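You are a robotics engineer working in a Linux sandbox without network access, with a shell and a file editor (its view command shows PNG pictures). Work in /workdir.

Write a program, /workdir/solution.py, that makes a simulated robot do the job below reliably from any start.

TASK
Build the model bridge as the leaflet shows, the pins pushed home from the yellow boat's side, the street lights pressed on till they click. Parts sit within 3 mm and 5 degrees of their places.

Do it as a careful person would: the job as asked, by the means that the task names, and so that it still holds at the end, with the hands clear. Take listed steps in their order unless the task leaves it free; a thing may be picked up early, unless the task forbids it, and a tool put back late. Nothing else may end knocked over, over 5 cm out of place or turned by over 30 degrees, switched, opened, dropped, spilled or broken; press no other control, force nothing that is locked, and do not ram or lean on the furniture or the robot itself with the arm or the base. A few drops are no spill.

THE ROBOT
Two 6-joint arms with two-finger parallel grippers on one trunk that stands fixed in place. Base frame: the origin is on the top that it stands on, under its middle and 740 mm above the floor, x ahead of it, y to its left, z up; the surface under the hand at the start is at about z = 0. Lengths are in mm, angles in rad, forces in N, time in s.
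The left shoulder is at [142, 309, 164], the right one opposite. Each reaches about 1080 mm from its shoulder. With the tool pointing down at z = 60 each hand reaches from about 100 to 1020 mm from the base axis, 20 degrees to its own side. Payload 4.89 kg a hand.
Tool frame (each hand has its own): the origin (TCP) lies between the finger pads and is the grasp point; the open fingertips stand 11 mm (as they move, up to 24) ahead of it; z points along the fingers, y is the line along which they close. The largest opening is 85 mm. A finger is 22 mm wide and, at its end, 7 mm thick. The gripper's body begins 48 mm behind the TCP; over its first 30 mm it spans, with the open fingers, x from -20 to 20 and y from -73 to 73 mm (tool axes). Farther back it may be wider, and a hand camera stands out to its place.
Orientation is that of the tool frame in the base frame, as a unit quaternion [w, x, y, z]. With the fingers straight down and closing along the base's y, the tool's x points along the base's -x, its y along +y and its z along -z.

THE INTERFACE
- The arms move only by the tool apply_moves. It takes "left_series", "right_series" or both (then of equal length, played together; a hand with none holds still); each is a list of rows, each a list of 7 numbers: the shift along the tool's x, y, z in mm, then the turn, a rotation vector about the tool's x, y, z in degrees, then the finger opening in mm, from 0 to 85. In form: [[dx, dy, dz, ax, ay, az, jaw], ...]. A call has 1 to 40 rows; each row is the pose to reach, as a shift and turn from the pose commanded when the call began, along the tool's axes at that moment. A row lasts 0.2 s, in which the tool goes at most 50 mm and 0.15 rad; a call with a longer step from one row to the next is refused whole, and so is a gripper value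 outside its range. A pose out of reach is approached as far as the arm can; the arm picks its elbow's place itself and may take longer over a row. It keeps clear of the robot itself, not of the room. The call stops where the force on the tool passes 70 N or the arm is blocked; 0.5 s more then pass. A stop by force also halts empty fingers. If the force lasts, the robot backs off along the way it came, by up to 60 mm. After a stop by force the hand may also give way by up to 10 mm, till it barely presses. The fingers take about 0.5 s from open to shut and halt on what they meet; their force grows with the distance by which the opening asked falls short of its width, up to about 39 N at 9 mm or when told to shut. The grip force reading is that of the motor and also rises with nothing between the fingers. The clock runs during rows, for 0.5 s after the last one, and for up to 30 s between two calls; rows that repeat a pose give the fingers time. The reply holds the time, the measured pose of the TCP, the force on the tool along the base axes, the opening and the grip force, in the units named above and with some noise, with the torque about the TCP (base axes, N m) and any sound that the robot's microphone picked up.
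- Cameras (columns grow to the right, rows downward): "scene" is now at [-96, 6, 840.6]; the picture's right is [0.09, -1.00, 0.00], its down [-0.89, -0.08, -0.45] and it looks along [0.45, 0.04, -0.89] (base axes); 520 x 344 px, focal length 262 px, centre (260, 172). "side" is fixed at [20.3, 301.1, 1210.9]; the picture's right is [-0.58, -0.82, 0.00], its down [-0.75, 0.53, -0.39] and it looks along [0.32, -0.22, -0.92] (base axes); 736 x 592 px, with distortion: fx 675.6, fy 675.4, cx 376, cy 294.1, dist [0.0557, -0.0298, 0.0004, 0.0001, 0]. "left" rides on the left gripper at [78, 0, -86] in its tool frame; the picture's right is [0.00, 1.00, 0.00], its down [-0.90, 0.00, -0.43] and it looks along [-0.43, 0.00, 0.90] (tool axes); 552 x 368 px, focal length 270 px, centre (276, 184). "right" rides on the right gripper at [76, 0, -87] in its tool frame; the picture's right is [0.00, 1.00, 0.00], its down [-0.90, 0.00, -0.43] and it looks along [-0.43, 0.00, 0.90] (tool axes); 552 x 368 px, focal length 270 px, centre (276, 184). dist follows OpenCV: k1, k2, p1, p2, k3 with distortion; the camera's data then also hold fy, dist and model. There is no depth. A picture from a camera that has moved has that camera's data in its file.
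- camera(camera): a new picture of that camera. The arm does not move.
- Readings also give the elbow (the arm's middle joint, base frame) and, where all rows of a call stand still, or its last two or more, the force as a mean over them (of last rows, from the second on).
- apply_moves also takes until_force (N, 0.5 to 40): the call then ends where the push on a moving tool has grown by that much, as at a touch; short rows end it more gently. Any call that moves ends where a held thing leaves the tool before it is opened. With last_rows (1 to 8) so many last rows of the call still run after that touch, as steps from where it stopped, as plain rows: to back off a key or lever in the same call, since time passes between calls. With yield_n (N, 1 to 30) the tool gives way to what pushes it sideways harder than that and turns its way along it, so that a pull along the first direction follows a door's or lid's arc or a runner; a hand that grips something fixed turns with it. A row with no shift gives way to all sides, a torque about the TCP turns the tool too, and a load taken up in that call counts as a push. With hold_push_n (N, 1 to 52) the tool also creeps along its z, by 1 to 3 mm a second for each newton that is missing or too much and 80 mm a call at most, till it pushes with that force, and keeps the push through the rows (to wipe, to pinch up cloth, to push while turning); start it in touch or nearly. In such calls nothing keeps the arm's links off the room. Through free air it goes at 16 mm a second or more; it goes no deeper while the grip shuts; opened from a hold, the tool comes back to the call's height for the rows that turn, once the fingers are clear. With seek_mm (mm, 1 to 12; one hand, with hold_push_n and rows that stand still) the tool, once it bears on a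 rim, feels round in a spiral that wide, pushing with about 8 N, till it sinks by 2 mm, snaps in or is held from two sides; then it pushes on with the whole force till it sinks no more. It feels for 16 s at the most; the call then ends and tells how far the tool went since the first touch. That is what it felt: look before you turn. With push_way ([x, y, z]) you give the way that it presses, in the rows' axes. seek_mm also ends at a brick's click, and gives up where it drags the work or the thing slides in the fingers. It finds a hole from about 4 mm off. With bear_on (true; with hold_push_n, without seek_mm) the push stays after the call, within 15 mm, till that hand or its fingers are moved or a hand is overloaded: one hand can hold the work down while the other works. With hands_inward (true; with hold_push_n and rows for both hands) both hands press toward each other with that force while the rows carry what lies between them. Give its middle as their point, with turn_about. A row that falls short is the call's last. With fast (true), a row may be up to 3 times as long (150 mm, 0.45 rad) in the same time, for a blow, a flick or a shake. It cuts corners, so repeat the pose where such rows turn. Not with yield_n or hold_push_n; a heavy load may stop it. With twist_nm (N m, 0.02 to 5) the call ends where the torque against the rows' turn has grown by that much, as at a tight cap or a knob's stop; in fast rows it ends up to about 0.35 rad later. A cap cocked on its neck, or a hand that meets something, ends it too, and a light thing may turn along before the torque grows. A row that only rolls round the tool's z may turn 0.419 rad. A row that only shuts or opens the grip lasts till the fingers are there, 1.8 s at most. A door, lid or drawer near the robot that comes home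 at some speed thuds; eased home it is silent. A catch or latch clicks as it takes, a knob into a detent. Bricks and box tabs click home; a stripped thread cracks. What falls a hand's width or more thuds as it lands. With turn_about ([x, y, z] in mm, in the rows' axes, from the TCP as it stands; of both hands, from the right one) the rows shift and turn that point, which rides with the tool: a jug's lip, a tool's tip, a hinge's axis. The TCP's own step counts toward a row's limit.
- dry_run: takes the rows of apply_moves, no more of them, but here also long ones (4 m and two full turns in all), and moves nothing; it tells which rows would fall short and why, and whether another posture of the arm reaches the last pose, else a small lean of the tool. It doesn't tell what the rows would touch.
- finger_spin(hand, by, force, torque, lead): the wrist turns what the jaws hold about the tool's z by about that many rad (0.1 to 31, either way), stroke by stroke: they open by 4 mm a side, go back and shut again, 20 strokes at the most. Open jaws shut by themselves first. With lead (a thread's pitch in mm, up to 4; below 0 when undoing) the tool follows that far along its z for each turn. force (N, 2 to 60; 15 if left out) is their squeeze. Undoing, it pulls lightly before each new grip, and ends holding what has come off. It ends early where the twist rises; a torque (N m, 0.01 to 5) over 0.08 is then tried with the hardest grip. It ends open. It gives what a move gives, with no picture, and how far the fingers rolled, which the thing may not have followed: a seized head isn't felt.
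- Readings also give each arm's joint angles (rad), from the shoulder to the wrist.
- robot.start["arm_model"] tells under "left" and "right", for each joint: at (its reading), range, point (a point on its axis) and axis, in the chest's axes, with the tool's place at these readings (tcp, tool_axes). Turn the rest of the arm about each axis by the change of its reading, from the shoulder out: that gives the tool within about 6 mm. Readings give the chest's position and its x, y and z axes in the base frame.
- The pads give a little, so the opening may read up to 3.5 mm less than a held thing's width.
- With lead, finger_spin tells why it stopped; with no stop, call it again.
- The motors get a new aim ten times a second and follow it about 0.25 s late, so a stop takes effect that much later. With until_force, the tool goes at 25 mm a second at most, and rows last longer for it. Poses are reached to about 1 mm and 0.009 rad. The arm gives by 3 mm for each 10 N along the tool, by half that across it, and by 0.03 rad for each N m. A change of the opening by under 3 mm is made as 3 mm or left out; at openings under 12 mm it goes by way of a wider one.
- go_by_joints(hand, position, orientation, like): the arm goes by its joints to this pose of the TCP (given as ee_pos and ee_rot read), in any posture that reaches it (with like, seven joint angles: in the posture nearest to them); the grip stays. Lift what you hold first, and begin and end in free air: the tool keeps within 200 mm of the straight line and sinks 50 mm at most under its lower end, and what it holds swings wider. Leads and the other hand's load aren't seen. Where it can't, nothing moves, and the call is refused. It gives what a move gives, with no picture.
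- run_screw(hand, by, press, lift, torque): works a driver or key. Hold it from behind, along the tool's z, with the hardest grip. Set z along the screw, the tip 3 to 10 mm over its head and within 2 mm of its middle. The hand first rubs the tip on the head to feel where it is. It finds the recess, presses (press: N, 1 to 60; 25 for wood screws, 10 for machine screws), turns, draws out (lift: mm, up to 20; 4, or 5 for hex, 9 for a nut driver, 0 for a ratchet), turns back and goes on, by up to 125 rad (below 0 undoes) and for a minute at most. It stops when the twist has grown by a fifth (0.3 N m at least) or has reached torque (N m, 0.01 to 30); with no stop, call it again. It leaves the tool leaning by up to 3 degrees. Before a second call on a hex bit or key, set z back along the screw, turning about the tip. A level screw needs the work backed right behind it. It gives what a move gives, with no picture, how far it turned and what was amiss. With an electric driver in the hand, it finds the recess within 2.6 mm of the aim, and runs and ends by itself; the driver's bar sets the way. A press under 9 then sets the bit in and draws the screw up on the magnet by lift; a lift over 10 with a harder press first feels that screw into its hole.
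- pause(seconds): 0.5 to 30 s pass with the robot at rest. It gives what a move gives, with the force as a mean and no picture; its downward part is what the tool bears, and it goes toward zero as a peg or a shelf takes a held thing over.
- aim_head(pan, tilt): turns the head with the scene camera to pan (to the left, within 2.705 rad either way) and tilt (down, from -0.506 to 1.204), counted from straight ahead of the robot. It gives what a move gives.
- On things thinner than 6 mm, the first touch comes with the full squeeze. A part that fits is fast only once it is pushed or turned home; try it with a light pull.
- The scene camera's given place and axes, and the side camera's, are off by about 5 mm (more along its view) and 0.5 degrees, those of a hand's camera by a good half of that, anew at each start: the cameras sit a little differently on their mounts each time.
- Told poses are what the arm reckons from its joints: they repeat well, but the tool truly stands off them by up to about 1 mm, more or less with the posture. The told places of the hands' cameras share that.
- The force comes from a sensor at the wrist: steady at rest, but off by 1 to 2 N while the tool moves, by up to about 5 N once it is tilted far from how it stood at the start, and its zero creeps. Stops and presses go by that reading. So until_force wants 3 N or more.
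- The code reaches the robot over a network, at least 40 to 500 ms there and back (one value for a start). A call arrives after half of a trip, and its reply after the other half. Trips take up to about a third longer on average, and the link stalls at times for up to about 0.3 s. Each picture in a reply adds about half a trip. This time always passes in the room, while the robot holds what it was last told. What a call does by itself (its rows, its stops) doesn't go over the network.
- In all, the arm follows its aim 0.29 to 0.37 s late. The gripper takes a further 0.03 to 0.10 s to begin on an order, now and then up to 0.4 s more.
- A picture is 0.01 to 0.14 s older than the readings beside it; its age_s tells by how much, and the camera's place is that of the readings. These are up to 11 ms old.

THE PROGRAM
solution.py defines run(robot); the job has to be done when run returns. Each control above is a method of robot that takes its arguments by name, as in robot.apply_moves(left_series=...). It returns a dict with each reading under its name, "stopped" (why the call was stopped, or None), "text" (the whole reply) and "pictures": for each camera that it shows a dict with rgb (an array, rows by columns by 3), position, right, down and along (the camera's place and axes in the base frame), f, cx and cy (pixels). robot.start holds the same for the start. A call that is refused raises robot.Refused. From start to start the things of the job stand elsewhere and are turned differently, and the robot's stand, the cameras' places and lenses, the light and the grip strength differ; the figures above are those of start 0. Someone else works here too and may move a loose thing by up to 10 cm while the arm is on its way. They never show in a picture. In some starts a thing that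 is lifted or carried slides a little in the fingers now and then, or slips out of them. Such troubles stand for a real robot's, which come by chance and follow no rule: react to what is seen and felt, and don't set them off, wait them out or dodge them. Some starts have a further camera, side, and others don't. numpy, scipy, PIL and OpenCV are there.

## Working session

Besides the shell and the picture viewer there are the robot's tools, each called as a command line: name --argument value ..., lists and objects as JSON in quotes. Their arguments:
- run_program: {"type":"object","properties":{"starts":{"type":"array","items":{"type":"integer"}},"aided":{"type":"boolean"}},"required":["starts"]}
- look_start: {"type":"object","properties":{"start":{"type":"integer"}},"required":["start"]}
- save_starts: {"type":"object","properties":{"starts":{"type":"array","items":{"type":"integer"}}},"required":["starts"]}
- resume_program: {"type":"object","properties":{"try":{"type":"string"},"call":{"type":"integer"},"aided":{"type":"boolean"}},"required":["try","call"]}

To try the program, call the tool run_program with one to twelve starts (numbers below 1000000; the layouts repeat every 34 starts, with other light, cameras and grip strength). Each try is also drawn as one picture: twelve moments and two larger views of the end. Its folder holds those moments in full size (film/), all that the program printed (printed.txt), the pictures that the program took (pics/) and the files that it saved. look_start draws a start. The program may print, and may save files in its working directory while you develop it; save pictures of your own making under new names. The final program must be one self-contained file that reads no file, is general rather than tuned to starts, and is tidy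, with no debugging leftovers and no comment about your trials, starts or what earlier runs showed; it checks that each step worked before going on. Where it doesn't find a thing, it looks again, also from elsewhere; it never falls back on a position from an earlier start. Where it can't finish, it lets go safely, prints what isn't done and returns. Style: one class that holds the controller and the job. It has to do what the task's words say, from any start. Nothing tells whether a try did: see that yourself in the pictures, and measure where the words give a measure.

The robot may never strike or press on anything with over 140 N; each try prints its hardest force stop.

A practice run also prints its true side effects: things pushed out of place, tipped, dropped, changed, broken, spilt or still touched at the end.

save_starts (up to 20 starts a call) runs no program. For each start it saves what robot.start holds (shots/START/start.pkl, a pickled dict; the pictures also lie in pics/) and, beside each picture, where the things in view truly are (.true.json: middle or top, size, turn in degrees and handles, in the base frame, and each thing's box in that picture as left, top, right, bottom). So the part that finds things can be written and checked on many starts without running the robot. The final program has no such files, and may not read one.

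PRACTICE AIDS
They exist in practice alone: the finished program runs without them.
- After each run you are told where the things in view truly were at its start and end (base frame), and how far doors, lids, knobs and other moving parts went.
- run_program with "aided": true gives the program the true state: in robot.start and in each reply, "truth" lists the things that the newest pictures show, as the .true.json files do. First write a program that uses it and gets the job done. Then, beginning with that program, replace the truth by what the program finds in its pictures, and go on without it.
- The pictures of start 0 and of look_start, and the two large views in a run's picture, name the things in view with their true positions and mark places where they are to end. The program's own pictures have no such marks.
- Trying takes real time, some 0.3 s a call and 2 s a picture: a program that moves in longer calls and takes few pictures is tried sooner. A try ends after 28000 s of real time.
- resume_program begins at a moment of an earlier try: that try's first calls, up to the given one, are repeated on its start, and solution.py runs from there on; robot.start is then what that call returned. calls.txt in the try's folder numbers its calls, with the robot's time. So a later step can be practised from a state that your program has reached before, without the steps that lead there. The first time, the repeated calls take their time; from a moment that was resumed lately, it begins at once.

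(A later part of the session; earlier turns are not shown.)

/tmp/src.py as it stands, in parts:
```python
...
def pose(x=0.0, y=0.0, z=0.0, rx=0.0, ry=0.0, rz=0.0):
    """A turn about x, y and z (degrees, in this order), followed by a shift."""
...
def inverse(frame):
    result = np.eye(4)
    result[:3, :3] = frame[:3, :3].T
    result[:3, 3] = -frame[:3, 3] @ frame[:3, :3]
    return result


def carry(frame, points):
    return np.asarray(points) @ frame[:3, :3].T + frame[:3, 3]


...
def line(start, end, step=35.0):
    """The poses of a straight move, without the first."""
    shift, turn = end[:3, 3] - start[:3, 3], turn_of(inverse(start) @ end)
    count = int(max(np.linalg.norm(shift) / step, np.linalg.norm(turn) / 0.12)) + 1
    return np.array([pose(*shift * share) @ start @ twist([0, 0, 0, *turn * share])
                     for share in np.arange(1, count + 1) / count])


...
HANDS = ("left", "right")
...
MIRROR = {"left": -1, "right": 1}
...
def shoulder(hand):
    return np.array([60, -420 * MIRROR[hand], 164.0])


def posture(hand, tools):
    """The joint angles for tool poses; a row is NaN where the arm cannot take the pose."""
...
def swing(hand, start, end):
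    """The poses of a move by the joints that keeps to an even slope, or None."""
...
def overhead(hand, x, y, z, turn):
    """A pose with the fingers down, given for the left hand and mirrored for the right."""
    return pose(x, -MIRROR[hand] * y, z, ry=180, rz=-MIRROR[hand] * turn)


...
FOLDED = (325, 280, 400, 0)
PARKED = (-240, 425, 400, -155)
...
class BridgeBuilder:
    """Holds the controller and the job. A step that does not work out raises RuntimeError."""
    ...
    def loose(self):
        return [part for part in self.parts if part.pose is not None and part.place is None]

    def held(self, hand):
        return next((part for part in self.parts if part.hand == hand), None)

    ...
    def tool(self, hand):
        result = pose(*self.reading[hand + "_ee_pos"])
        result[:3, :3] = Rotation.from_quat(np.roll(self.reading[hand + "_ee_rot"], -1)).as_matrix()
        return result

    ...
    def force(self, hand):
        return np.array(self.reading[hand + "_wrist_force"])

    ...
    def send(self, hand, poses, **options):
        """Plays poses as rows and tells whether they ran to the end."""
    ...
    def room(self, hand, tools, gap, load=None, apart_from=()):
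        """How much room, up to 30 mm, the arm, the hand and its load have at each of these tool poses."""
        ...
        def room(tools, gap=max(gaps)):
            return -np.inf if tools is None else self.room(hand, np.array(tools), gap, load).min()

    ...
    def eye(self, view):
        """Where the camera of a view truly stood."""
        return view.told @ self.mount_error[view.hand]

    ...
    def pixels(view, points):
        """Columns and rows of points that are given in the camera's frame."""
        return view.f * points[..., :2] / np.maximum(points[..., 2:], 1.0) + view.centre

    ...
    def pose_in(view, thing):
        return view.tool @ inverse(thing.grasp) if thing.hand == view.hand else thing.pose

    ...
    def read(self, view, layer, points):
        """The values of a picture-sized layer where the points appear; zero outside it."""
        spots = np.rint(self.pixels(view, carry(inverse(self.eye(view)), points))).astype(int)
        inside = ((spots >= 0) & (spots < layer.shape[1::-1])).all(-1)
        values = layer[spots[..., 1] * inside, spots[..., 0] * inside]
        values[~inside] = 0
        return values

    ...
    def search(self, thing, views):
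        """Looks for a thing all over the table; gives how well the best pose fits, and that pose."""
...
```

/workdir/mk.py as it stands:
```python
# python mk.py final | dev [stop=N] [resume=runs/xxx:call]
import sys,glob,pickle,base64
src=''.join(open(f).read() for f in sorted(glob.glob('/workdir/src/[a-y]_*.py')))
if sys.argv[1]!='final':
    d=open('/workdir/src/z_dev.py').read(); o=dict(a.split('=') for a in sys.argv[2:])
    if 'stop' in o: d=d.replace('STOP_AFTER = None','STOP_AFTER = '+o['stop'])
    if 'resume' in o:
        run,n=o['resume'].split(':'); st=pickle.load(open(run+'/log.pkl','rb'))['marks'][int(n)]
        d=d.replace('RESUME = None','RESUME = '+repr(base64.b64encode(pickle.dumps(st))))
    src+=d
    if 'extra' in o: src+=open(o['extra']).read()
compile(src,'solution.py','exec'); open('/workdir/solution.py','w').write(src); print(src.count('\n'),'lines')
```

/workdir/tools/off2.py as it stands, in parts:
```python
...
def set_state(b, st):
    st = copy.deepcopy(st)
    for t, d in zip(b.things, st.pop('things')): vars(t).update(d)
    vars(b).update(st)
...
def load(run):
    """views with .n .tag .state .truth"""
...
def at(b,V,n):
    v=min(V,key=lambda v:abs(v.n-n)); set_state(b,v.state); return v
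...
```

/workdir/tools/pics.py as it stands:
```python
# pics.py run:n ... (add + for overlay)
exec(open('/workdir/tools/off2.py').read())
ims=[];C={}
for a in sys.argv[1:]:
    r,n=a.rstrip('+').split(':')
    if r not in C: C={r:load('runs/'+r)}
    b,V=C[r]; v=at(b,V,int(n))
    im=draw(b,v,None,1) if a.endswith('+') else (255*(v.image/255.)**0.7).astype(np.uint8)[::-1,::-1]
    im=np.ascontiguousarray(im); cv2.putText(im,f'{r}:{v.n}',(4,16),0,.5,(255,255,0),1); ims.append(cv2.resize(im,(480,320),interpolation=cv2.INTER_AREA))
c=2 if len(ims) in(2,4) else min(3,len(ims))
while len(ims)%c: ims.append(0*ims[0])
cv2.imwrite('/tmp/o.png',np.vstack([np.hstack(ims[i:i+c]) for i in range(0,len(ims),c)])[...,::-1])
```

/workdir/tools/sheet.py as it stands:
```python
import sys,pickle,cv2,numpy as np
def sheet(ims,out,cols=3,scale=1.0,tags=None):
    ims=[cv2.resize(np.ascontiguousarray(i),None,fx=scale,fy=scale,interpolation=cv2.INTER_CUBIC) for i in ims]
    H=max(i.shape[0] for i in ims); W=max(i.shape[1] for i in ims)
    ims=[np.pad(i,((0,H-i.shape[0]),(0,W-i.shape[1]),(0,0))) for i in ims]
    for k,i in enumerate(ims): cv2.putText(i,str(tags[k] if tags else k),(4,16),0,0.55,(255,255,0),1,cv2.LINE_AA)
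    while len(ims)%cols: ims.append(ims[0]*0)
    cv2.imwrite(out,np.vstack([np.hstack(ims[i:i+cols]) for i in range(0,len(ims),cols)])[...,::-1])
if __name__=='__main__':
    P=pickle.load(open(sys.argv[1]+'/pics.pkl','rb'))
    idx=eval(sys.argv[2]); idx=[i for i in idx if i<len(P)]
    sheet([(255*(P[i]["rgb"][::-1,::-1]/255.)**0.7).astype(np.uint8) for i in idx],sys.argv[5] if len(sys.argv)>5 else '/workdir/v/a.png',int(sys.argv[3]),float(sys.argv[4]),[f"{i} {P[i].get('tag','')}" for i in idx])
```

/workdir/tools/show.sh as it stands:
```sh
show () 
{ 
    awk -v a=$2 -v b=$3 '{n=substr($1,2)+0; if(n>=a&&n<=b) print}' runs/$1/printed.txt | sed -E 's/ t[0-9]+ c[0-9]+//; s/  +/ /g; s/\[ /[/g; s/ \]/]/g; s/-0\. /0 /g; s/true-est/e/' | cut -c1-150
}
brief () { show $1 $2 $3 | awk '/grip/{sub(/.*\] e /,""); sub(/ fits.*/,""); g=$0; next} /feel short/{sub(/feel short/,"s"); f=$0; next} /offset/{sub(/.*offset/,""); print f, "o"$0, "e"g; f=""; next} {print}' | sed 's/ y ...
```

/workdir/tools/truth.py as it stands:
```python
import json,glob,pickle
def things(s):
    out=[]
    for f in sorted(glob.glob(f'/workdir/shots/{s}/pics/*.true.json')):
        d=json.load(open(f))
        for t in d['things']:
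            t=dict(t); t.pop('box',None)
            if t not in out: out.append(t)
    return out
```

```bash
cd /workdir && export OMP_NUM_THREADS=1 && cat > tools/raw.py <<'E'
import pickle,sys,numpy as np
np.set_printoptions(suppress=True,precision=1,linewidth=200)
L=pickle.load(open('/workdir/runs/'+sys.argv[1]+'/log.pkl','rb'))['log']
for n,name,k,r in L:
    if int(sys.argv[2])<=n<=int(sys.argv[3]):
        if name=='camera':
            if len(sys.argv)>4: print(n,' '.join(f"{t['name'].split()[-1]}{np.array(t['centre'])}y{t['yaw']}t{t.get('tilt')}" for t in r.get('truth',[]) if t['name'].split()[-1] in sys.argv[4:]))
            continue
        h='left' if 'left_series' in k else 'right'; rows=k.get(h+'_series',[[0]*7])
        print(n,len(rows),np.array(rows[-1][:3]),{a:b for a,b in k.items() if 'series' not in a},r[h+'_ee_pos'],r[h+'_wrist_force'],r[h+'_finger_gap'],(r['stopped'] or '')[:75])
E
python tools/raw.py 013_start3 229 243 pin truss deck | sed -E 's/  +/ /g'; python - <<'E'
import pickle
L=pickle.load(open('/workdir/runs/013_start3/log.pkl','rb'))['log']
print([l for l in L[230][3]['text'].split('\n') if 'stopp' in l])
E
python tools/raw.py 013_start31 236 250 pin truss deck | sed -E 's/  +/ /g'; python tools/pics.py 013_start3:238+ 013_start31:244+
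```

```text
229 deck[314. 114. 51.]y-90.0t0 truss[285. 114. 80.]y90.0t0 truss[344. 114. 80.]y90.0t0 pin[222. 69. 50.]y-89.0t2 pin[ 488. -401. 7.]y152.0t4 pin[ 390. -393. 7.]y-173.0t4
230 2 [7.6 0.4 1. ] {} [182.0, 68.0, 70.4] [0.4, -1.1, -0.3] 18.2 
231 7 [19.1 -0.1 7.4] {'until_force': 3} [191.6, 68.2, 70.0] [0.6, -1.4, -0.1] 18.2 stopped in row 6 (right hand): the force on the tool changed by as much as 
232 deck[316. 115. 51.]y-90.0t0 truss[286. 115. 80.]y90.0t0 truss[345. 114. 80.]y90.0t0 pin[239. 69. 51.]y-90.0t2 pin[ 488. -401. 7.]y152.0t4 pin[ 390. -393. 7.]y-173.0t4
233 2 [-3.8 -0. -1.4] {} [187.5, 68.6, 70.1] [0.8, -1.4, -0.6] 18.2 
234 2 [-0.2 0.1 -1.3] {} [186.5, 68.3, 70.8] [0.7, -1.6, -0.1] 18.2 
235 2 [ 0.5 -0.2 -0.3] {} [187.2, 68.6, 71.6] [0.6, -1.0, 0.0] 18.2 
236 2 [-0.4 0.1 0.2] {} [187.1, 68.5, 71.4] [0.6, -0.8, 0.1] 18.2 
237 6 [14.4 0.1 5.4] {'until_force': 3} [190.5, 68.3, 71.0] [0.5, -1.2, -0.1] 18.2 stopped in row 4 (right hand): the force on the tool changed by as much as 
238 deck[316. 115. 51.]y-90.0t0 truss[286. 115. 80.]y90.0t0 truss[345. 114. 80.]y90.0t0 pin[238. 69. 52.]y-90.0t2 pin[ 488. -401. 7.]y152.0t4 pin[ 390. -393. 7.]y-173.0t4
239 1 [-3.8 -0. -1.4] {} [186.4, 69.0, 70.8] [0.6, -1.4, 0.0] 18.2 
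240 2 [-1.5 0.3 1.7] {} [185.3, 68.6, 68.8] [0.6, -1.4, 0.2] 18.2 
241 6 [16. -0.1 6. ] {'until_force': 3} [190.6, 68.2, 68.7] [0.2, -0.8, 0.3] 18.2 stopped in row 4 (right hand): the force on the tool changed by as much as 
242 deck[316. 115. 51.]y-90.0t0 truss[287. 115. 80.]y90.0t0 truss[345. 114. 80.]y90.0t0 pin[238. 69. 50.]y-90.0t2 pin[ 488. -401. 7.]y152.0t4 pin[ 390. -393. 7.]y-173.0t4
243 1 [-3.8 -0. -1.4] {} [186.5, 68.5, 68.6] [0.7, -1.1, 0.1] 18.2 
["stopped in row 6 (right hand): the force on the tool changed by as much as was asked; the commanded pose now lies on the row's line, as far along as the tool got"]
236 4 [-10.7 0.1 -38.5] {} [453.9, -477.7, 70.1] [-0.2, 0.3, 0.1] 17.9 
237 24 [ 322.8 327.3 -154. ] {} [179.0, -83.4, 128.7] [-0.1, 0.2, 0.6] 17.6 
238 5 [21. -0. 58.4] {} [179.0, -83.6, 66.4] [-0.7, 0.0, 1.1] 17.6 
239 deck[316. -86. 51.]y90.0t0 truss[345. -85. 80.]y-90.0t0 truss[287. -86. 80.]y-90.0t0 pin[ 308. -132. 51.]y-90.0t0 pin[227. -84. 48.]y-90.0t4 pin[ 193. -503. 7.]y119.0t4
240 2 [-3.4 -2.6 -3.5] {} [181.7, -85.8, 70.7] [-0.7, -0.1, 0.3] 17.6 
241 2 [ 0.7 -0.3 -0.4] {} [180.4, -86.3, 70.6] [-0.4, 0.2, 0.5] 17.6 
242 2 [-0.6 0.1 -0. ] {} [180.5, -86.2, 70.6] [-0.4, 0.1, 0.5] 17.6 
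243 7 [-19.8 -0.2 6.6] {'until_force': 3} [190.0, -85.8, 70.6] [-0.7, 0.1, 0.9] 17.6 stopped in row 5 (right hand): the force on the tool changed by as much as 
244 deck[316. -86. 51.]y90.0t0 truss[345. -86. 80.]y-90.0t0 truss[287. -86. 80.]y-90.0t0 pin[ 308. -132. 51.]y-90.0t0 pin[238. -85. 52.]y-89.0t4 pin[ 193. -503. 7.]y119.0t4
245 2 [ 4. 0.1 -1.4] {} [186.1, -86.2, 70.5] [-0.2, 0.0, 0.5] 17.6 
246 2 [-0.7 0.2 -1.4] {} [185.9, -86.2, 72.7] [-0.5, 0.1, 0.5] 17.6 
247 2 [-0.1 0.2 0.7] {} [186.2, -85.6, 72.0] [-0.4, 0.0, 0.5] 17.6 
248 5 [-13.7 -0.5 4.6] {'until_force': 3} [191.3, -85.6, 71.8] [-0.5, 0.0, 0.6] 17.6 stopped in row 4 (right hand): the force on the tool changed by as much as 
249 deck[316. -86. 51.]y90.0t0 truss[345. -85. 80.]y-90.0t0 truss[287. -85. 80.]y-90.0t0 pin[ 308. -132. 51.]y-90.0t0 pin[239. -85. 53.]y-90.0t4 pin[ 193. -503. 7.]y119.0t4
250 2 [ 3.9 0. -1.3] {} [187.3, -85.9, 71.8] [-0.3, 0.3, 0.4] 17.6 
```

View /tmp/o.png

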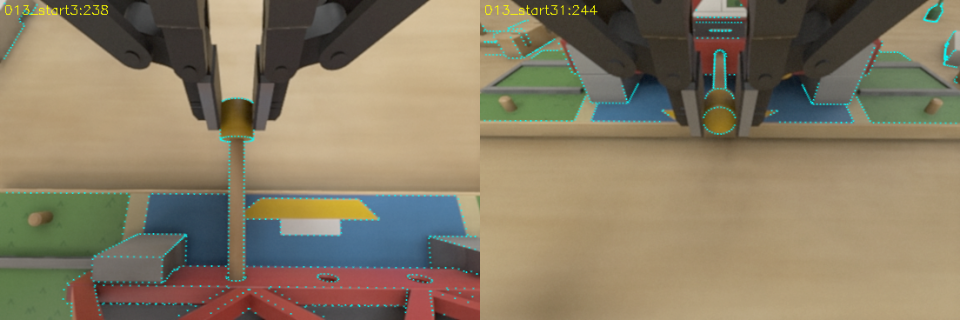

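```bash
cd /workdir && export OMP_NUM_THREADS=1 && cat > tools/tips.py <<'E'
exec(open('/workdir/tools/off2.py').read())
ims=[]
for a in sys.argv[1:]:
    r,n0,n1=a.split(':'); b,V=load('runs/'+r)
    for v in V:
        if int(n0)<=v.n<=int(n1):
            at(b,V,v.n); p=b.held(v.hand)
            if not p: continue
            u=b.pixels(v,carry(inverse(b.eye(v))@b.pose_in(v,p),[70,0,0]))
            im=cv2.getRectSubPix(v.image,(48,48),tuple(map(float,u)))
            im=cv2.resize((255*(im/255.)**0.6).astype(np.uint8),(192,192),interpolation=cv2.INTER_CUBIC)[::-1,::-1].copy()
            cv2.putText(im,f'{r[9:]}:{v.n}',(4,16),0,.5,(255,255,0),1); ims.append(im)
c=6
while len(ims)%c: ims.append(0*ims[0])
cv2.imwrite('/tmp/o.png',np.vstack([np.hstack(ims[i:i+c]) for i in range(0,len(ims),c)])[...,::-1])
E
python tools/tips.py 013_start3:228:289 013_start31:239:272;  source tools/show.sh; brief 013_start3 309 350 | sed -E 's/F \[[^]]*\]//' | head -12; brief 013_start31 308 360 | sed -E 's/F \[[^]]*\]//' | head -14
```

```text
[309] JOB pin left from [160.5 130.8 8.9][0. 4.1 135.8] to place[-33.6 -46. 51.][0. 0. 0.] grasp [-22.1 0. 19.4][180. -20. 0.] room 3.0
[328] picked True moved [-0.2 -0.4 -0.][0.1 0. -1.6] e [0.5 0. -0.] y0.8 t15 gap 17.5
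 o [-85.2 -1. 0.4] e[-1. 0.2 0.5] y-0.0 t10
[336] s -1.4  o [-56.7 0.3 -0.6] e[-0.3 0.5 0.5] y-0.5 t10
[339] s -1.5  o [1.5 0.2 -0.3] e[-0.4 -0.1 0.2] y-0.5 t10
[343] sits True pin [0.3 -0.2 -0.][0. 0. 0.] 0.69 e [0.9 0.9 0.] y-0.2 t0
[344] JOB pin right from [498.9 -377.5 8.9][0. 4.1 -117.7] to place[-33.6 0. 51.][0. 0. 0.] grasp [-22.1 0. 19.4][180. 20. 180.] room 3.0
[311] FIND AGAIN [('pin', array([517.4, -500.9, 8.9]))]
[319] search pin 0.65 [517.1 -498.8 8.9][0. 4.1 -46.6]
[320] JOB pin right from [517.1 -498.8 8.9][0. 4.1 -46.6] to place[-33.6 0. 51.][0. 0. 0.] grasp [-22.1 0. 19.4][180. 20. 180.] room 3.0
[328] picked True moved [0.1 0.5 0.][0 0. 0.5] e [0.1 0.6 -0.] y1.2 t14 gap 17.9
[309] s -1.4  o [-81.7 2.3 0.9] e[0.4 1. -0.9] y0.4 t12
[336] s 11.8  o [-69.8 -0.5 0.3] e[0.8 0.4 -0.4] y0.8 t12
[342] s 12.2  o [-70.2 0.1 1.5] e[0.2 0.2 -0.6] y0.8 t12
[346] s 13.2  o [-71.2 -0.7 -1.1] e[0.3 1.1 0.] y-0.2 t13
[352] s -1.4  o [-56.3 0.1 0.2] e[0.5 0.7 -0.3] y0.0 t12
[357] s 11.0  o [-11.4 1. 0.] e[0.7 0.7 -0.] y-0.3 t12
```

View /tmp/o.png

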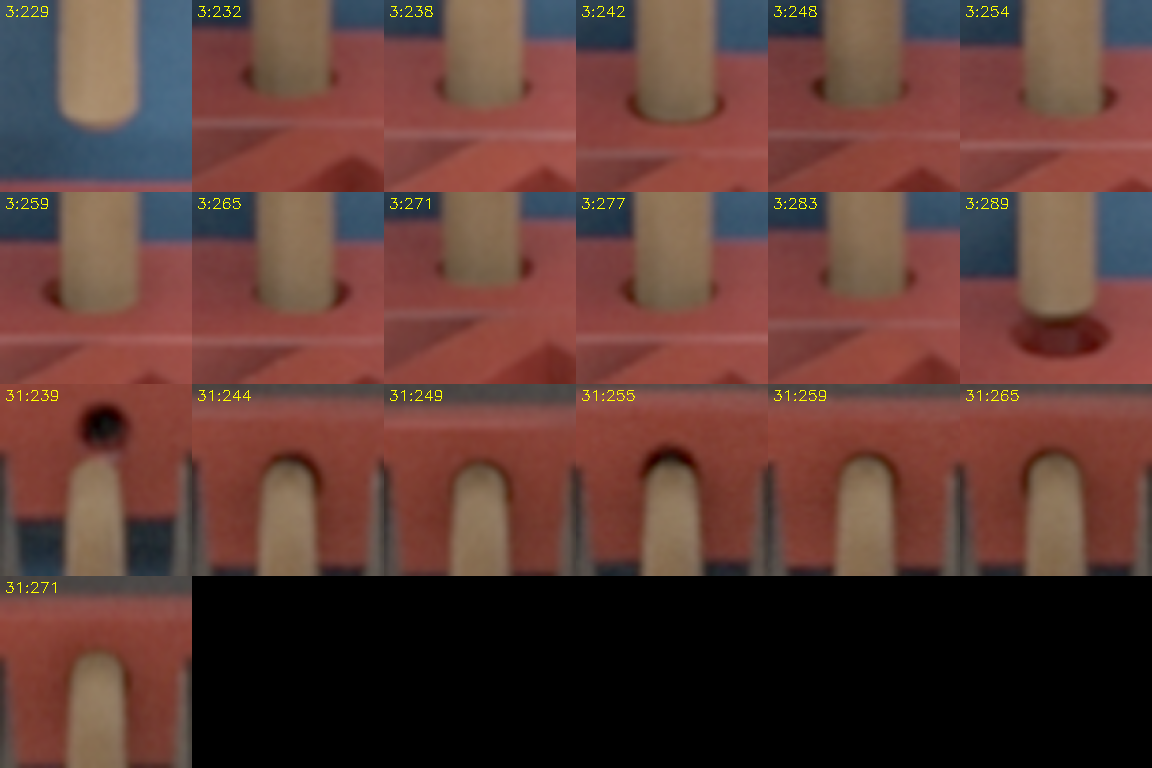

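```bash
cd /workdir && cat > tools/pecks.py <<'E'
import sys,re,glob
for f in sorted(glob.glob(f'/workdir/runs/{sys.argv[1]}*/printed.txt')):
    on=False; out=''
    for l in open(f):
        if ' JOB ' in l:
            on=('JOB '+sys.argv[2]) in l and 'place' in l
            if on: out+='\n'+f.split('start')[1].split('/')[0]+':'+l.split()[0][1:]+' '+re.search('(left|right)',l).group(1)[0]+' '+' '.join(re.search(r'grasp \[.*\]\[(.*)\]',l).group(1).split()[1:]).replace('.','')
        elif on and 'picked' in l and 'tilt' in l: out+=' t'+re.search(r'tilt (\S+)',l).group(1)
        elif on and 'offset' in l: out+=' '+'/'.join(f'{float(x):.1f}'.replace('.0','') for x in re.search(r'offset \[(.*)\]',l).group(1).split())
        elif on and l.startswith('Setback'): out+=' X'
    print(out[1:])
E
python tools/pecks.py 013 pin | grep -v '^$' | grep -v -E '^(14|2|8):(3|4|5)' | cut -c1-260
```

```text
Traceback (most recent call last):
  File "/workdir/tools/pecks.py", line 9, in <module>
    elif on and 'offset' in l: out+=' '+'/'.join(f'{float(x):.1f}'.replace('.0','') for x in re.search(r'offset \[(.*)\]',l).group(1).split())
                                                                                             ^^^^^^^^^^^^^^^^^^^^^^^^^^^^^^^^^^^^^
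AttributeError: 'NoneType' object has no attribute 'group'
```

```bash
cd /workdir && sed -i "s/on and 'offset' in l/on and 'offset [' in l/" tools/pecks.py; python tools/pecks.py 013 pin | grep -v '^$' | grep -v -E '^(14|2|8):(3|4|5)' | cut -c1-260
```

```text
1:350 r 20 180 t4 -81.7/-0.7/-1.4 -67.9/-0.3/-0.4 -55.8/-0.4/1.4 1.5/0.1/0.6
1:391 r -20 0 t4 -82.6/-0/0.5 -55.6/0.2/-0.3
14:177 r -30 0 t4 -83.9/0.4/-0.2 -69.6/0.3/0.1 -69.6/0.1/1.3 -61.2/0.4/-2 -23.9/-0/-0.7 -22.5/0.2/-1.3 -15/1.4/-0.4 -7.5/1.6/-0.4 -7.2/1.7/0.2 0.6/-1.3/-4.1
14:247 r -20 0 t4 -82/0.9/-4 -61.2/0.5/-0.4 X
14:298 r -20 0 t18 -81.6/1.4/-3.3 -56.6/0.3/0.2 X
17:201 r -20 0 t4 -84.9/0.2/0.5 -56.3/0.6/-0.2 -10.1/0.7/0.2 1.4/0.6/-0
17:236 l -11 0 t0 -85.7/-0.2/-0.5 -56/0.1/0.5 1.7/-0.6/-0.3
17:301 r -11 0 t20 -88.3/-0.6/1.4 -56.3/0/-0.2 2.2/0.8/-0.2
2:213 r 20 180 t4 -84.8/-0.2/2.4 -56.7/-1.2/0.1 1.3/-0.4/-0.6
2:247 l -20 0 t4 -83.6/-0.5/1 -56.6/-1.1/0 X
20:189 r 20 180 t4 -88/-4.8/1.3 -69.5/0.9/-0.4 -68.6/0.4/0.8 -68/0/-0.5 -69.5/1.2/0.1 -69.5/-0.2/-0.5 -68.9/1.5/0.5 -69.9/-1.2/-0.9 -69.5/-0.3/1 -69.9/1.8/-0.4 -69.2/0.1/1.6 -71.7/-0.2/-2.5 X
20:290 r 20 180 t5 -88.5/-4.8/2.1 -56/1.2/-0.6 1.1/0.8/-0.4
20:319 r 20 180 t4 -91.6/-4.5/1.4 -56.5/0.4/-0.1 1.3/0.8/-0.4
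20:374 r 11 180 t15 -86.6/-1.8/3 -69.7/-0.2/-0.1 -69.2/0.4/0.6 -71/-0.4/-1.2 -70.7/1.2/0.2 -70.5/-0.9/0.5 -61.2/1.2/0.7 -61.3/1.4/1.3 -62.2/-0.9/-2.7 -62.7/-0.5/0.7 -61.3/1.7/-1.2 -62.8/-1/1.5 -55.5/0.7/-3.3 -47.8/0.2/-2.6 -45.3/0.7/-2.2 X
20:484 r 11 180 t9 -85.1/1.1/-0.8 -69/0.5/0.3 -56.8/0.3/0.8 1.2/0.2/0.5
27:208 r -20 0 t4 -85.5/0/-0.5 -69.4/-0.4/-0.5 -57.3/-1.5/0.9 -10.6/-1.1/0.6 1.2/-0/0.9
27:255 l -11 0 t4 -86.9/-0.3/-0.9 -69.1/-0.4/-0.6 -68.8/-0.5/0.8 -69.4/-0/-1.6 -69.2/0.3/-0 -68.8/-1.2/-0.6 -69.8/1/0.5 -69/-0.9/-1.5 -69.9/-1.7/0.5 -70.8/1.1/-2 -71.4/0.3/2.2 -68.9/0.1/-2.2 X
27:360 l -11 0 t4 -84.9/-1.5/4.7 -70.6/-0/-3 -73.1/-0.2/1.2 -70.1/0.3/-1.9 -71.2/0.4/-0.6 -70.9/-1.3/-0.6 -72.3/0.8/1 -70.7/-1.4/-1.3 -71.2/-1.1/0.8 -70.4/0.5/-1 -72.8/0.3/2.2 -71/-0/-3 X
27:458 l -11 0 t15 -87.3/-1.8/-1.6 -68.9/-0.1/-0.1 -56.6/-0.7/0.7 1/0.5/0.9
27:493 r -11 0 t4 -79.7/2.2/-1.4 -56.6/-1.1/-0.5 -10.8/-1/-0.2 1.2/-1.2/0.1
3:212 r -20 0 t4 -85.3/0.3/-1.8 -68.1/-0.3/-0 -69.3/-0.4/0.6 -69.4/-0.4/-1.4 -69.2/1.3/-0.7 -69/-1/-0.6 -69.4/1.1/0.6 -69.5/-2.3/-1.2 -68.2/-0.9/0.7 -68.9/0.6/-1 -69.4/0/1.7 -72.4/0.2/-3.3 X
3:309 l -20 0 t15 -85.2/-1/0.4 -56.7/0.3/-0.6 1.5/0.2/-0.3
3:344 r 20 180 t4 -82.5/0.7/-5.1 -57.9/-0.4/0.8 0.7/-0.7/-0.5
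3:381 r 11 180 t4 -83.6/0.7/-4.9 -57/-0.3/0.4 0.4/-0.9/-0.6
31:192 r 20 180 t4 -86.1/-0.9/2.7 -55.7/-1/0.3 1.1/-0.9/0.4
31:222 r 20 180 t4 -78.3/1.5/-3.7 -66.9/0/0.2 -65.3/0/0.8 -67.8/-0.4/-1.5 -67/0.9/-0.1 -66.9/-1.2/-0.4 -66/1/0.5 -67.4/-1/-1.4 -68/-1.3/1 -65.8/0.5/-1.4 -69.6/-0.8/4.3 -68.7/0.4/-0.6 X
31:320 r 20 180 t14 -81.7/2.3/0.9 -69.8/-0.5/0.3 -70.2/0.1/1.5 -71.2/-0.7/-1.1 -56.3/0.1/0.2 -11.4/1/0 0.6/1.5/0.1
31:367 r -20 0 t4 -82/-1.1/-10.4 -72.5/-1/0.2 -70.3/-0.5/1.5 -72.8/-1.6/-1.9 -56.2/-0.1/0.4 -44.6/0.6/0.3 -43.2/-0.2/-0.2 -43/-1.7/-0.3 -45.2/0.4/2.1 -37.4/-2.1/-1.7 -33.8/-2.1/-1.6 -32.5/-2/-1.6 -33.9/-1.9/1.1 -34.1/0.7/-1.3 -35.7/-1.1/2.1 -12/-1.5/-3.2 0.8/-
8:197 r 20 180 t4 -83/2.1/1.7 -54.6/0.4/-0.8 2.6/-0.7/-0.4
8:230 r -20 0 t4 -80/0.1/2.6 -55.7/0.4/0.6 X
```

```bash
cd /workdir && grep -n "until_force" runs/013_start3/calls.txt | sed -n 20,32p | cut -c1-150; sed -n 228,234p runs/013_start3/calls.txt | cut -c1-200; python tools/raw.py 013_start27 255 460 deck | grep deck | awk '{printf "%s ", $0}' | sed -E 's/deck//g; s/y-?[0-9.]+t0//g; s/  +/ /g' | cut -c1-900
```

```text
228 522.7 s apply_moves
229 522.8 s camera
230 524.2 s apply_moves
231 526.0 s apply_moves
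232 526.1 s camera
233 527.5 s apply_moves
234 528.7 s apply_moves
264 [266. 15. 51.] 266 [266. 15. 51.] 278 [266. 15. 51.] 283 [266. 15. 51.] 289 [266. 15. 51.] 295 [266. 15. 51.] 301 [266. 15. 51.] 307 [266. 15. 51.] 313 [267. 15. 51.] 319 [267. 15. 51.] 323 [267. 15. 51.] 329 [268. 16. 51.] 335 [268. 16. 51.] 341 [268. 16. 51.] 345 [268. 16. 51.] 354 [268. 16. 51.] 356 [268. 16. 51.] 359 [268. 16. 51.] 363 [268. 16. 51.] 365 [268. 16. 51.] 376 [268. 16. 51.] 381 [268. 16. 51.] 387 [269. 16. 51.] 393 [269. 16. 51.] 399 [269. 16. 51.] 405 [269. 16. 51.] 411 [270. 16. 51.] 417 [270. 16. 51.] 423 [270. 16. 51.] 429 [270. 16. 51.] 435 [271. 16. 51.] 439 [271. 16. 51.] 443 [271. 16. 51.] 452 [271. 16. 51.] 454 [271. 16. 51.] 457 [271. 16. 51.] 
```

```bash
cd /workdir && cat > /tmp/x1.py <<'E'

def run(robot):
    b = BridgeBuilder(robot); h='right'; b.jaw[h]=0
    T0=b.tool(h)
    def st(tag,cam=False):
        s=''
        if cam:
            tr=robot.camera(camera=h)['truth']; s=' '.join(f"{t['name'].split()[-1]}{np.array(t['centre'])}t{t.get('tilt')}" for t in tr if t['name'].split()[-1] in ('deck','truss','pin') and t['centre'][2]>30)
        print(tag,(b.tool(h)-T0)[:3,3],b.force(h),(1000*np.array(b.reading[h+'_ft_torque'])).round(),s,flush=True)
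    def go(x,y=0,z=0,rest=3,step=1.0,**k):
        P=line(b.aim[h],pose(x,y,z)@T0,step); return b.send(h,[*P]+[P[-1]]*rest,**k)
    go(-3); st('back',1)
    for x in np.arange(-1,3.1,.5): go(x); st(f'x{x}',x%1==0 and x>0)
    for y,z in ((.5,0),(0,.5),(-.5,0),(0,-.5),(1,0),(0,1),(-1,0),(0,-1),(2,0),(0,2),(-2,0),(0,-2),(0,0)):
        go(3,y,z); st(f'y{y} z{z}')
    st('',1)
    for x in (4,6,9): go(x); st(f'x{x}',1)
E
python mk.py dev extra=/tmp/x1.py
```

```text
1736 lines
```

resume_program --try "013_start3" --call 232 --aided true

```text
start 3: the program ran to its end; ended at 574 s after 34 calls; force stops 0; side effects: br pin1 is still touched; picture: runs/014_start3/film.png
truly, at the start (base frame, mm): grey pier middle [620.0, 444.0, 24.0], turned 174.0 degrees; grey pier middle [228.0, 459.0, 24.0], turned 51.0 degrees; black road deck middle [469.0, 167.0, 9.0], turned -89.0 degrees; red truss middle [475.0, 436.0, 52.0], turned -86.0 degrees; red truss middle [427.0, 432.0, 52.0], turned -86.0 degrees; yellow-headed pin middle [155.0, -190.0, 7.0], turned 118.0 degrees; yellow-headed pin middle [488.0, -401.0, 7.0], turned 152.0 degrees; yellow-headed pin middle [390.0, -393.0, 7.0], turned -173.0 degrees; white cross brace middle [130.0, -118.0, 9.0], turned 65.0 degrees; white cross brace middle [382.0, -229.0, 9.0], turned -14.0 degrees; white cross brace middle [608.0, -138.0, 9.0], turned -90.0 degrees; black ramp middle [475.0, -15.0, 22.0], turned -19.0 degrees; black ramp middle [536.0, -242.0, 22.0], turned 78.0 degrees; green street light middle [352.0, 472.0, 44.0], turned 115.0 degrees; green street light middle [298.0, 544.0, 44.0], turned 67.0 degrees; green street light middle [461.0, -244.0, 44.0], turned 85.0 degrees
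truly, at the end (base frame, mm): grey pier middle [315.0, 210.0, 40.0], turned 90.0 degrees; grey pier middle [315.0, 20.0, 40.0], turned -90.0 degrees; black road deck middle [316.0, 115.0, 51.0], turned -90.0 degrees; red truss middle [287.0, 115.0, 80.0], turned 90.0 degrees; red truss middle [345.0, 115.0, 80.0], turned 90.0 degrees; yellow-headed pin middle [248.0, 69.0, 51.0], turned -90.0 degrees; yellow-headed pin middle [488.0, -401.0, 7.0], turned 152.0 degrees; yellow-headed pin middle [390.0, -393.0, 7.0], turned -173.0 degrees; white cross brace middle [130.0, -118.0, 9.0], turned 65.0 degrees; white cross brace middle [382.0, -229.0, 9.0], turned -14.0 degrees; white cross brace middle [608.0, -138.0, 9.0], turned -90.0 degrees; black ramp middle [475.0, -15.0, 22.0], turned -19.0 degrees; black ramp middle [536.0, -242.0, 22.0], turned 78.0 degrees; green street light middle [352.0, 472.0, 44.0], turned 115.0 degrees; green street light middle [298.0, 544.0, 44.0], turned 67.0 degrees; green street light middle [461.0, -244.0, 44.0], turned 85.0 degrees
back [-3.2  0.3  0. ] [ 0.4 -1.2 -0.4] [170.  10.  40.] deck[316. 115.  51.]t0 truss[286. 115.  80.]t0 truss[345. 114.  80.]t0 pin[236.  69.  51.]t2
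x-1.0 [-1.3  0.6  0.2] [ 0.5 -1.1 -0.4] [130.  40.  10.] 
x-0.5 [-1.3  0.6  0.2] [ 0.1 -1.5 -0.2] [190.  10.  30.] 
x0.0 [-0.5  0.8 -0.2] [-0.5 -1.6  0.1] [150.  50. -10.] 
x0.5 [ 0.6  0.7 -0.2] [ 0.1 -1.8 -0.1] [140. -30. -30.] 
x1.0 [ 0.6  0.7 -0.2] [ 0.2 -2.1 -0.2] [180. -20. -20.] deck[316. 115.  51.]t0 truss[287. 115.  80.]t0 truss[345. 114.  80.]t0 pin[240.  69.  51.]t2
x1.5 [ 1.4  0.2 -0.3] [ 0.2 -1.3  0.2] [170.  20.  40.] 
x2.0 [ 1.4  0.1 -0.3] [ 0.2 -1.6 -0.1] [210.   0.  60.] deck[316. 115.  51.]t0 truss[287. 115.  80.]t0 truss[345. 114.  80.]t0 pin[241.  69.  51.]t2
x2.5 [ 2.4  0.4 -0.3] [ 0.3 -1.1  0. ] [140.  10.  30.] 
x3.0 [ 3.2  0.4 -0.5] [ 0.5 -1.9  0.2] [250.  50.  70.] deck[316. 115.  51.]t0 truss[287. 115.  80.]t0 truss[345. 114.  80.]t0 pin[242.  69.  51.]t2
y0.5 z0 [ 3.3  0.4 -0.5] [ 0.3 -1.7  0.2] [220.  30.  70.] 
y0 z0.5 [ 3.2  0.4 -0.1] [ 0.6 -1.7 -0.1] [220. 110.  60.] 
y-0.5 z0 [ 3.1 -0.1  0. ] [ 0.4 -1.3 -0.4] [190.  20.  40.] 
y0 z-0.5 [ 2.9  0.6 -0.8] [ 0.1 -1.1 -0.3] [170. -20.  40.] 
y1 z0 [3.  1.4 0.2] [ 0.4 -1.9 -1.2] [120.  20. -60.] 
y0 z1 [3.  0.4 0.6] [ 0.2 -1.1 -0.7] [150.  30.  10.] 
y-1 z0 [ 3.1 -0.8 -0.7] [ 0.3 -1.3 -0.5] [200.  10.  50.] 
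y0 z-1 [ 3.   0.6 -1.2] [ 0.4 -1.4 -0.3] [200.  10.  40.] 
y2 z0 [2.6 2.  0.1] [ 0.7 -2.4 -0.8] [170.  70. -50.] 
y0 z2 [3.  0.2 1.6] [ 0.2 -1.1 -0.9] [170.  30.  40.] 
y-2 z0 [ 3.4 -1.2 -0.1] [ 0.3 -0.5 -0.3] [230.  10. 140.] 
y0 z-2 [ 3.3 -0.2 -1.8] [ 0.6 -1.3  0.4] [180. -40.  40.] 
y0 z0 [ 3.1  0.1 -0.5] [ 0.2 -1.3 -0.2] [200.  40.  30.] 
 [ 3.1  0.1 -0.5] [ 0.2 -1.3 -0.2] [200.  40.  30.] deck[316. 115.  51.]t0 truss[287. 115.  80.]t0 truss[345. 115.  80.]t0 pin[242.  69.  51.]t2
x4 [ 4.1  0.2 -0.7] [ 0.1 -1.  -0.5] [150.  20.  20.] deck[316. 115.  51.]t0 truss[287. 115.  80.]t0 truss[345. 115.  80.]t0 pin[243.  69.  51.]t2
x6 [ 5.7  0.6 -0.9] [ 0.5 -1.3  0.2] [170.  50.  30.] deck[316. 115.  51.]t0 truss[287. 115.  80.]t0 truss[345. 115.  80.]t0 pin[245.  69.  51.]t2
x9 [ 8.7  0.5 -0.8] [-0.1 -1.3 -0.7] [190. -40.  50.] deck[316. 115.  51.]t0 truss[287. 115.  80.]t0 truss[345. 115.  80.]t0 pin[248.  69.  51.]t2
```

```bash
cd /workdir; sed -E 's/  +/ /g' runs/014*/printed.txt
```

```text
back [-3.2 0.3 0. ] [ 0.4 -1.2 -0.4] [170. 10. 40.] deck[316. 115. 51.]t0 truss[286. 115. 80.]t0 truss[345. 114. 80.]t0 pin[236. 69. 51.]t2
x-1.0 [-1.3 0.6 0.2] [ 0.5 -1.1 -0.4] [130. 40. 10.] 
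x-0.5 [-1.3 0.6 0.2] [ 0.1 -1.5 -0.2] [190. 10. 30.] 
x0.0 [-0.5 0.8 -0.2] [-0.5 -1.6 0.1] [150. 50. -10.] 
x0.5 [ 0.6 0.7 -0.2] [ 0.1 -1.8 -0.1] [140. -30. -30.] 
x1.0 [ 0.6 0.7 -0.2] [ 0.2 -2.1 -0.2] [180. -20. -20.] deck[316. 115. 51.]t0 truss[287. 115. 80.]t0 truss[345. 114. 80.]t0 pin[240. 69. 51.]t2
x1.5 [ 1.4 0.2 -0.3] [ 0.2 -1.3 0.2] [170. 20. 40.] 
x2.0 [ 1.4 0.1 -0.3] [ 0.2 -1.6 -0.1] [210. 0. 60.] deck[316. 115. 51.]t0 truss[287. 115. 80.]t0 truss[345. 114. 80.]t0 pin[241. 69. 51.]t2
x2.5 [ 2.4 0.4 -0.3] [ 0.3 -1.1 0. ] [140. 10. 30.] 
x3.0 [ 3.2 0.4 -0.5] [ 0.5 -1.9 0.2] [250. 50. 70.] deck[316. 115. 51.]t0 truss[287. 115. 80.]t0 truss[345. 114. 80.]t0 pin[242. 69. 51.]t2
y0.5 z0 [ 3.3 0.4 -0.5] [ 0.3 -1.7 0.2] [220. 30. 70.] 
y0 z0.5 [ 3.2 0.4 -0.1] [ 0.6 -1.7 -0.1] [220. 110. 60.] 
y-0.5 z0 [ 3.1 -0.1 0. ] [ 0.4 -1.3 -0.4] [190. 20. 40.] 
y0 z-0.5 [ 2.9 0.6 -0.8] [ 0.1 -1.1 -0.3] [170. -20. 40.] 
y1 z0 [3. 1.4 0.2] [ 0.4 -1.9 -1.2] [120. 20. -60.] 
y0 z1 [3. 0.4 0.6] [ 0.2 -1.1 -0.7] [150. 30. 10.] 
y-1 z0 [ 3.1 -0.8 -0.7] [ 0.3 -1.3 -0.5] [200. 10. 50.] 
y0 z-1 [ 3. 0.6 -1.2] [ 0.4 -1.4 -0.3] [200. 10. 40.] 
y2 z0 [2.6 2. 0.1] [ 0.7 -2.4 -0.8] [170. 70. -50.] 
y0 z2 [3. 0.2 1.6] [ 0.2 -1.1 -0.9] [170. 30. 40.] 
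y-2 z0 [ 3.4 -1.2 -0.1] [ 0.3 -0.5 -0.3] [230. 10. 140.] 
y0 z-2 [ 3.3 -0.2 -1.8] [ 0.6 -1.3 0.4] [180. -40. 40.] 
y0 z0 [ 3.1 0.1 -0.5] [ 0.2 -1.3 -0.2] [200. 40. 30.] 
 [ 3.1 0.1 -0.5] [ 0.2 -1.3 -0.2] [200. 40. 30.] deck[316. 115. 51.]t0 truss[287. 115. 80.]t0 truss[345. 115. 80.]t0 pin[242. 69. 51.]t2
x4 [ 4.1 0.2 -0.7] [ 0.1 -1. -0.5] [150. 20. 20.] deck[316. 115. 51.]t0 truss[287. 115. 80.]t0 truss[345. 115. 80.]t0 pin[243. 69. 51.]t2
x6 [ 5.7 0.6 -0.9] [ 0.5 -1.3 0.2] [170. 50. 30.] deck[316. 115. 51.]t0 truss[287. 115. 80.]t0 truss[345. 115. 80.]t0 pin[245. 69. 51.]t2
x9 [ 8.7 0.5 -0.8] [-0.1 -1.3 -0.7] [190. -40. 50.] deck[316. 115. 51.]t0 truss[287. 115. 80.]t0 truss[345. 115. 80.]t0 pin[248. 69. 51.]t2
```

```bash
cd /workdir && source tools/show.sh; brief 013_start3 565 615; echo; cut -c1-260 runs/013_start5/printed.txt | sed -E 's/  +/ /g' | head -20; grep -h "out of reach" runs/013*/printed.txt | cut -c1-250 | sed 's/approached as far as the arm can//'
```

```text
[597] search plate 0.0 False
[597] search plate 0.0 False
[607] FIND AGAIN [('ramp', array([410.8, 5.6, 0.]))]
[615] END

[50 t133 c5] search plate 0.53 [314.6 -33.4 0. ][ 0. 0. -0.1]
[50 t133 c30] ready; missing [] plate [314.5 -34.5 0. ][0. 0. 0.] table [ -48. 784. -628. 564.]
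[51 t163 c32] JOB pier left from [270.4 235.3 0. ][ 0. 0. 156.8] to place[ 0. 95. 16.][ 0. 0. 180.] grasp [-14. 0. 35.5][180. 0. 0.] room 7.0
Setback: there is no clear way for the right arm.
[53 t176 c39] FIND AGAIN [('pier', array([270.4, 235.3, 0. ]))]
[64 t208 c47] search pier 0.81 [270.5 235.2 0. ][ 0. 0. 156.7]
[65 t217 c48] JOB pier left from [270.5 235.2 0. ][ 0. 0. 156.7] to place[ 0. 95. 16.][ 0. 0. 180.] grasp [-14. 0. 35.5][180. 0. 0.] room 7.0
Setback: there is no clear way for the right arm.
[67 t229 c56] FIND AGAIN [('pier', array([270.5, 235.2, 0. ]))]
 ! 68 ['left hand out of reach, approached as far as the arm can: row 19 (row 19: the arm would meet the other arm; short by 4.0 mm and 0.017 rad)']
Setback: the left arm did not get where it was sent.
Traceback (most recent call last):
 File "solution.py", line 1715, in run
 try: b.build()
 ~~~~~~~^^
 File "solution.py", line 1601, in build
 self.work_on(self.unfinished()[0])
 ~~~~~~~~~~~~^^^^^^^^^^^^^^^^^^^^^^
 File "solution.py", line 1571, in work_on
 job = fallen and self.next_job(fallen) or len(parts) > len(fallen) and self.next_job(parts)
```

```bash
cd /workdir && export OMP_NUM_THREADS=1; source tools/show.sh; brief 013_start3 505 570 | tail -12; grep -n "! 269" runs/013*/printed.txt | cut -c1-40; cat > /tmp/d.py <<'E'
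exec(open('tools/off2.py').read())
def rd(b,n): b.reading=[r for m,name,k,r in b.L['log'] if m<=n and name!='camera'][-1]
b,V=load('runs/013_start5'); set_state(b,b.L['marks'][51])
for n in (51,52,53,66,67,68):
    rd(b,n); print(n,[(h,b.tool(h)[:3,3].round(),np.degrees(np.delete(b.reading[h+'_joint angles'],2)).round()) for h in HANDS])
rd(b,52); h='right'
print(np.degrees(posture(h,np.array([overhead(h,*FOLDED),overhead(h,*PARKED)]))))
for p in b.loose():
    tops = carry(p.pose, p.shape.corners) - shoulder(h); tops = tops[(tops[:, 2] > -90) & (np.linalg.norm(tops[:, :2], axis=1) < 230)]
    if len(tops): x,y,_=tops.mean(0); print(p.kind.name,p.pose[:3,3],np.hypot(x,y),np.degrees(np.arctan2(-x,MIRROR[h]*y)))
print(b.room(h,swing(h,overhead(h,*FOLDED),overhead(h,*PARKED)),85).round())
for run,N in (('013_start1',(136,137,138)),('013_start17',(578,))):
  b,V=load('runs/'+run)
  for n in N: rd(b,n); print(n,[(h,b.tool(h)[:3,3].round(),np.degrees(np.delete(b.reading[h+'_joint angles'],2)).round()) for h in HANDS])
E
python /tmp/d.py | sed -E 's/array//g; s/  +/ /g; s/\.,/,/g'; python tools/pics.py 013_start3:545 013_start3:549
```

```text
 o [-2.8 -24.1 8.8] e[0.7 0.6 0.2] y0.0 t1
 o [-0.4 -0.8 9.8] e[0.8 0.1 0.4] y-0.3 t0
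[520] s 0.1 F [1.6 0.3 0.5] o [-0.4 -0.1 -0.1] e[1. 0.5 0.3] y-0.2 t0
[524] sits True ramp [0.4 0.7 -0.1][0.1 0 0.1] 0.79 e [0.4 0.3 0.] y-0.2 t0
[525] JOB ramp right from [535.2 -242.4 0.][0. 0. -12.5] to place[0. 162. 16.][0. 0. 0.] grasp [0. -8.2 33.2][-180. -15. -90.] room 3.0
[538] picked True moved [0.3 0.2 0.][0. 0. 0.3] e [0.5 0.3 0.] y0.2 t0 gap 50.2
[542] bridge False
[542] FIND AGAIN [('plate', array([315.9, 114.7, 0.]))]
[549] search plate 0.0 False
runs/013_start1/printed.txt:62:   ! 269 
51 [('left', ([-240, 425, 400.]), ([154, -30, 103, 74, 90, -1.])), ('right', ([ 170, -150, 299.]), ([ 40, -33, 120, 87, 90, 81.]))]
52 [('left', ([-240, 425, 400.]), ([154, -30, 103, 74, 90, -1.])), ('right', ([ 170, -150, 299.]), ([ 40, -33, 120, 87, 90, 81.]))]
53 [('left', ([-239, 425, 460.]), ([154, -27, 93, 66, 90, -1.])), ('right', ([ 170, -150, 299.]), ([ 40, -33, 120, 87, 90, 81.]))]
66 [('left', ([-240, 425, 400.]), ([154, -29, 103, 74, 90, -1.])), ('right', ([236, 216, 230.]), ([ 63, 23, 80, 103, 90, 33.]))]
67 [('left', ([-240, 425, 460.]), ([154, -27, 93, 66, 90, -1.])), ('right', ([236, 216, 230.]), ([ 63, 23, 80, 103, 90, 33.]))]
68 [('left', ([ 94, 121, 421.]), ([ 57, -28, 100, 71, 90, 1.])), ('right', ([236, 216, 230.]), ([ 63, 23, 80, 103, 90, 33.]))]
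[[ 1.29 -29.42 103.46 74.03 90. 1.29]
 [154.43 -29.38 103.44 74.06 90. -0.57]]
truss [ -48.36 -181.51 8. ] 192.58539439440875 33.908641867545434
[-inf -inf -inf -inf -inf -inf 30. 30. 30. 30. 30. 30. 30. 30. 30. 30. 30. 30. 30. 30. 30. 30. 30. 30. 30.]
136 [('left', ([-240, 423, 399.]), ([154, -29, 103, 74, 90, -1.])), ('right', ([205, 452, 71.]), ([72, 65, 30, 94, 90, -3.]))]
137 [('left', ([-240, 423, 399.]), ([154, -29, 103, 74, 90, -1.])), ('right', ([205, 451, 71.]), ([72, 64, 31, 95, 90, -4.]))]
138 [('left', ([-240, 423, 399.]), ([154, -29, 103, 74, 90, -1.])), ('right', ([206, 451, 50.]), ([72, 65, 33, 98, 90, -3.]))]
578 [('left', ([199, 138, 45.]), ([ 61, 7, 159, 187, 120, 53.])), ('right', ([-239, -430, 398.]), ([156, -30, 104, 74, 90, 0.]))]
```

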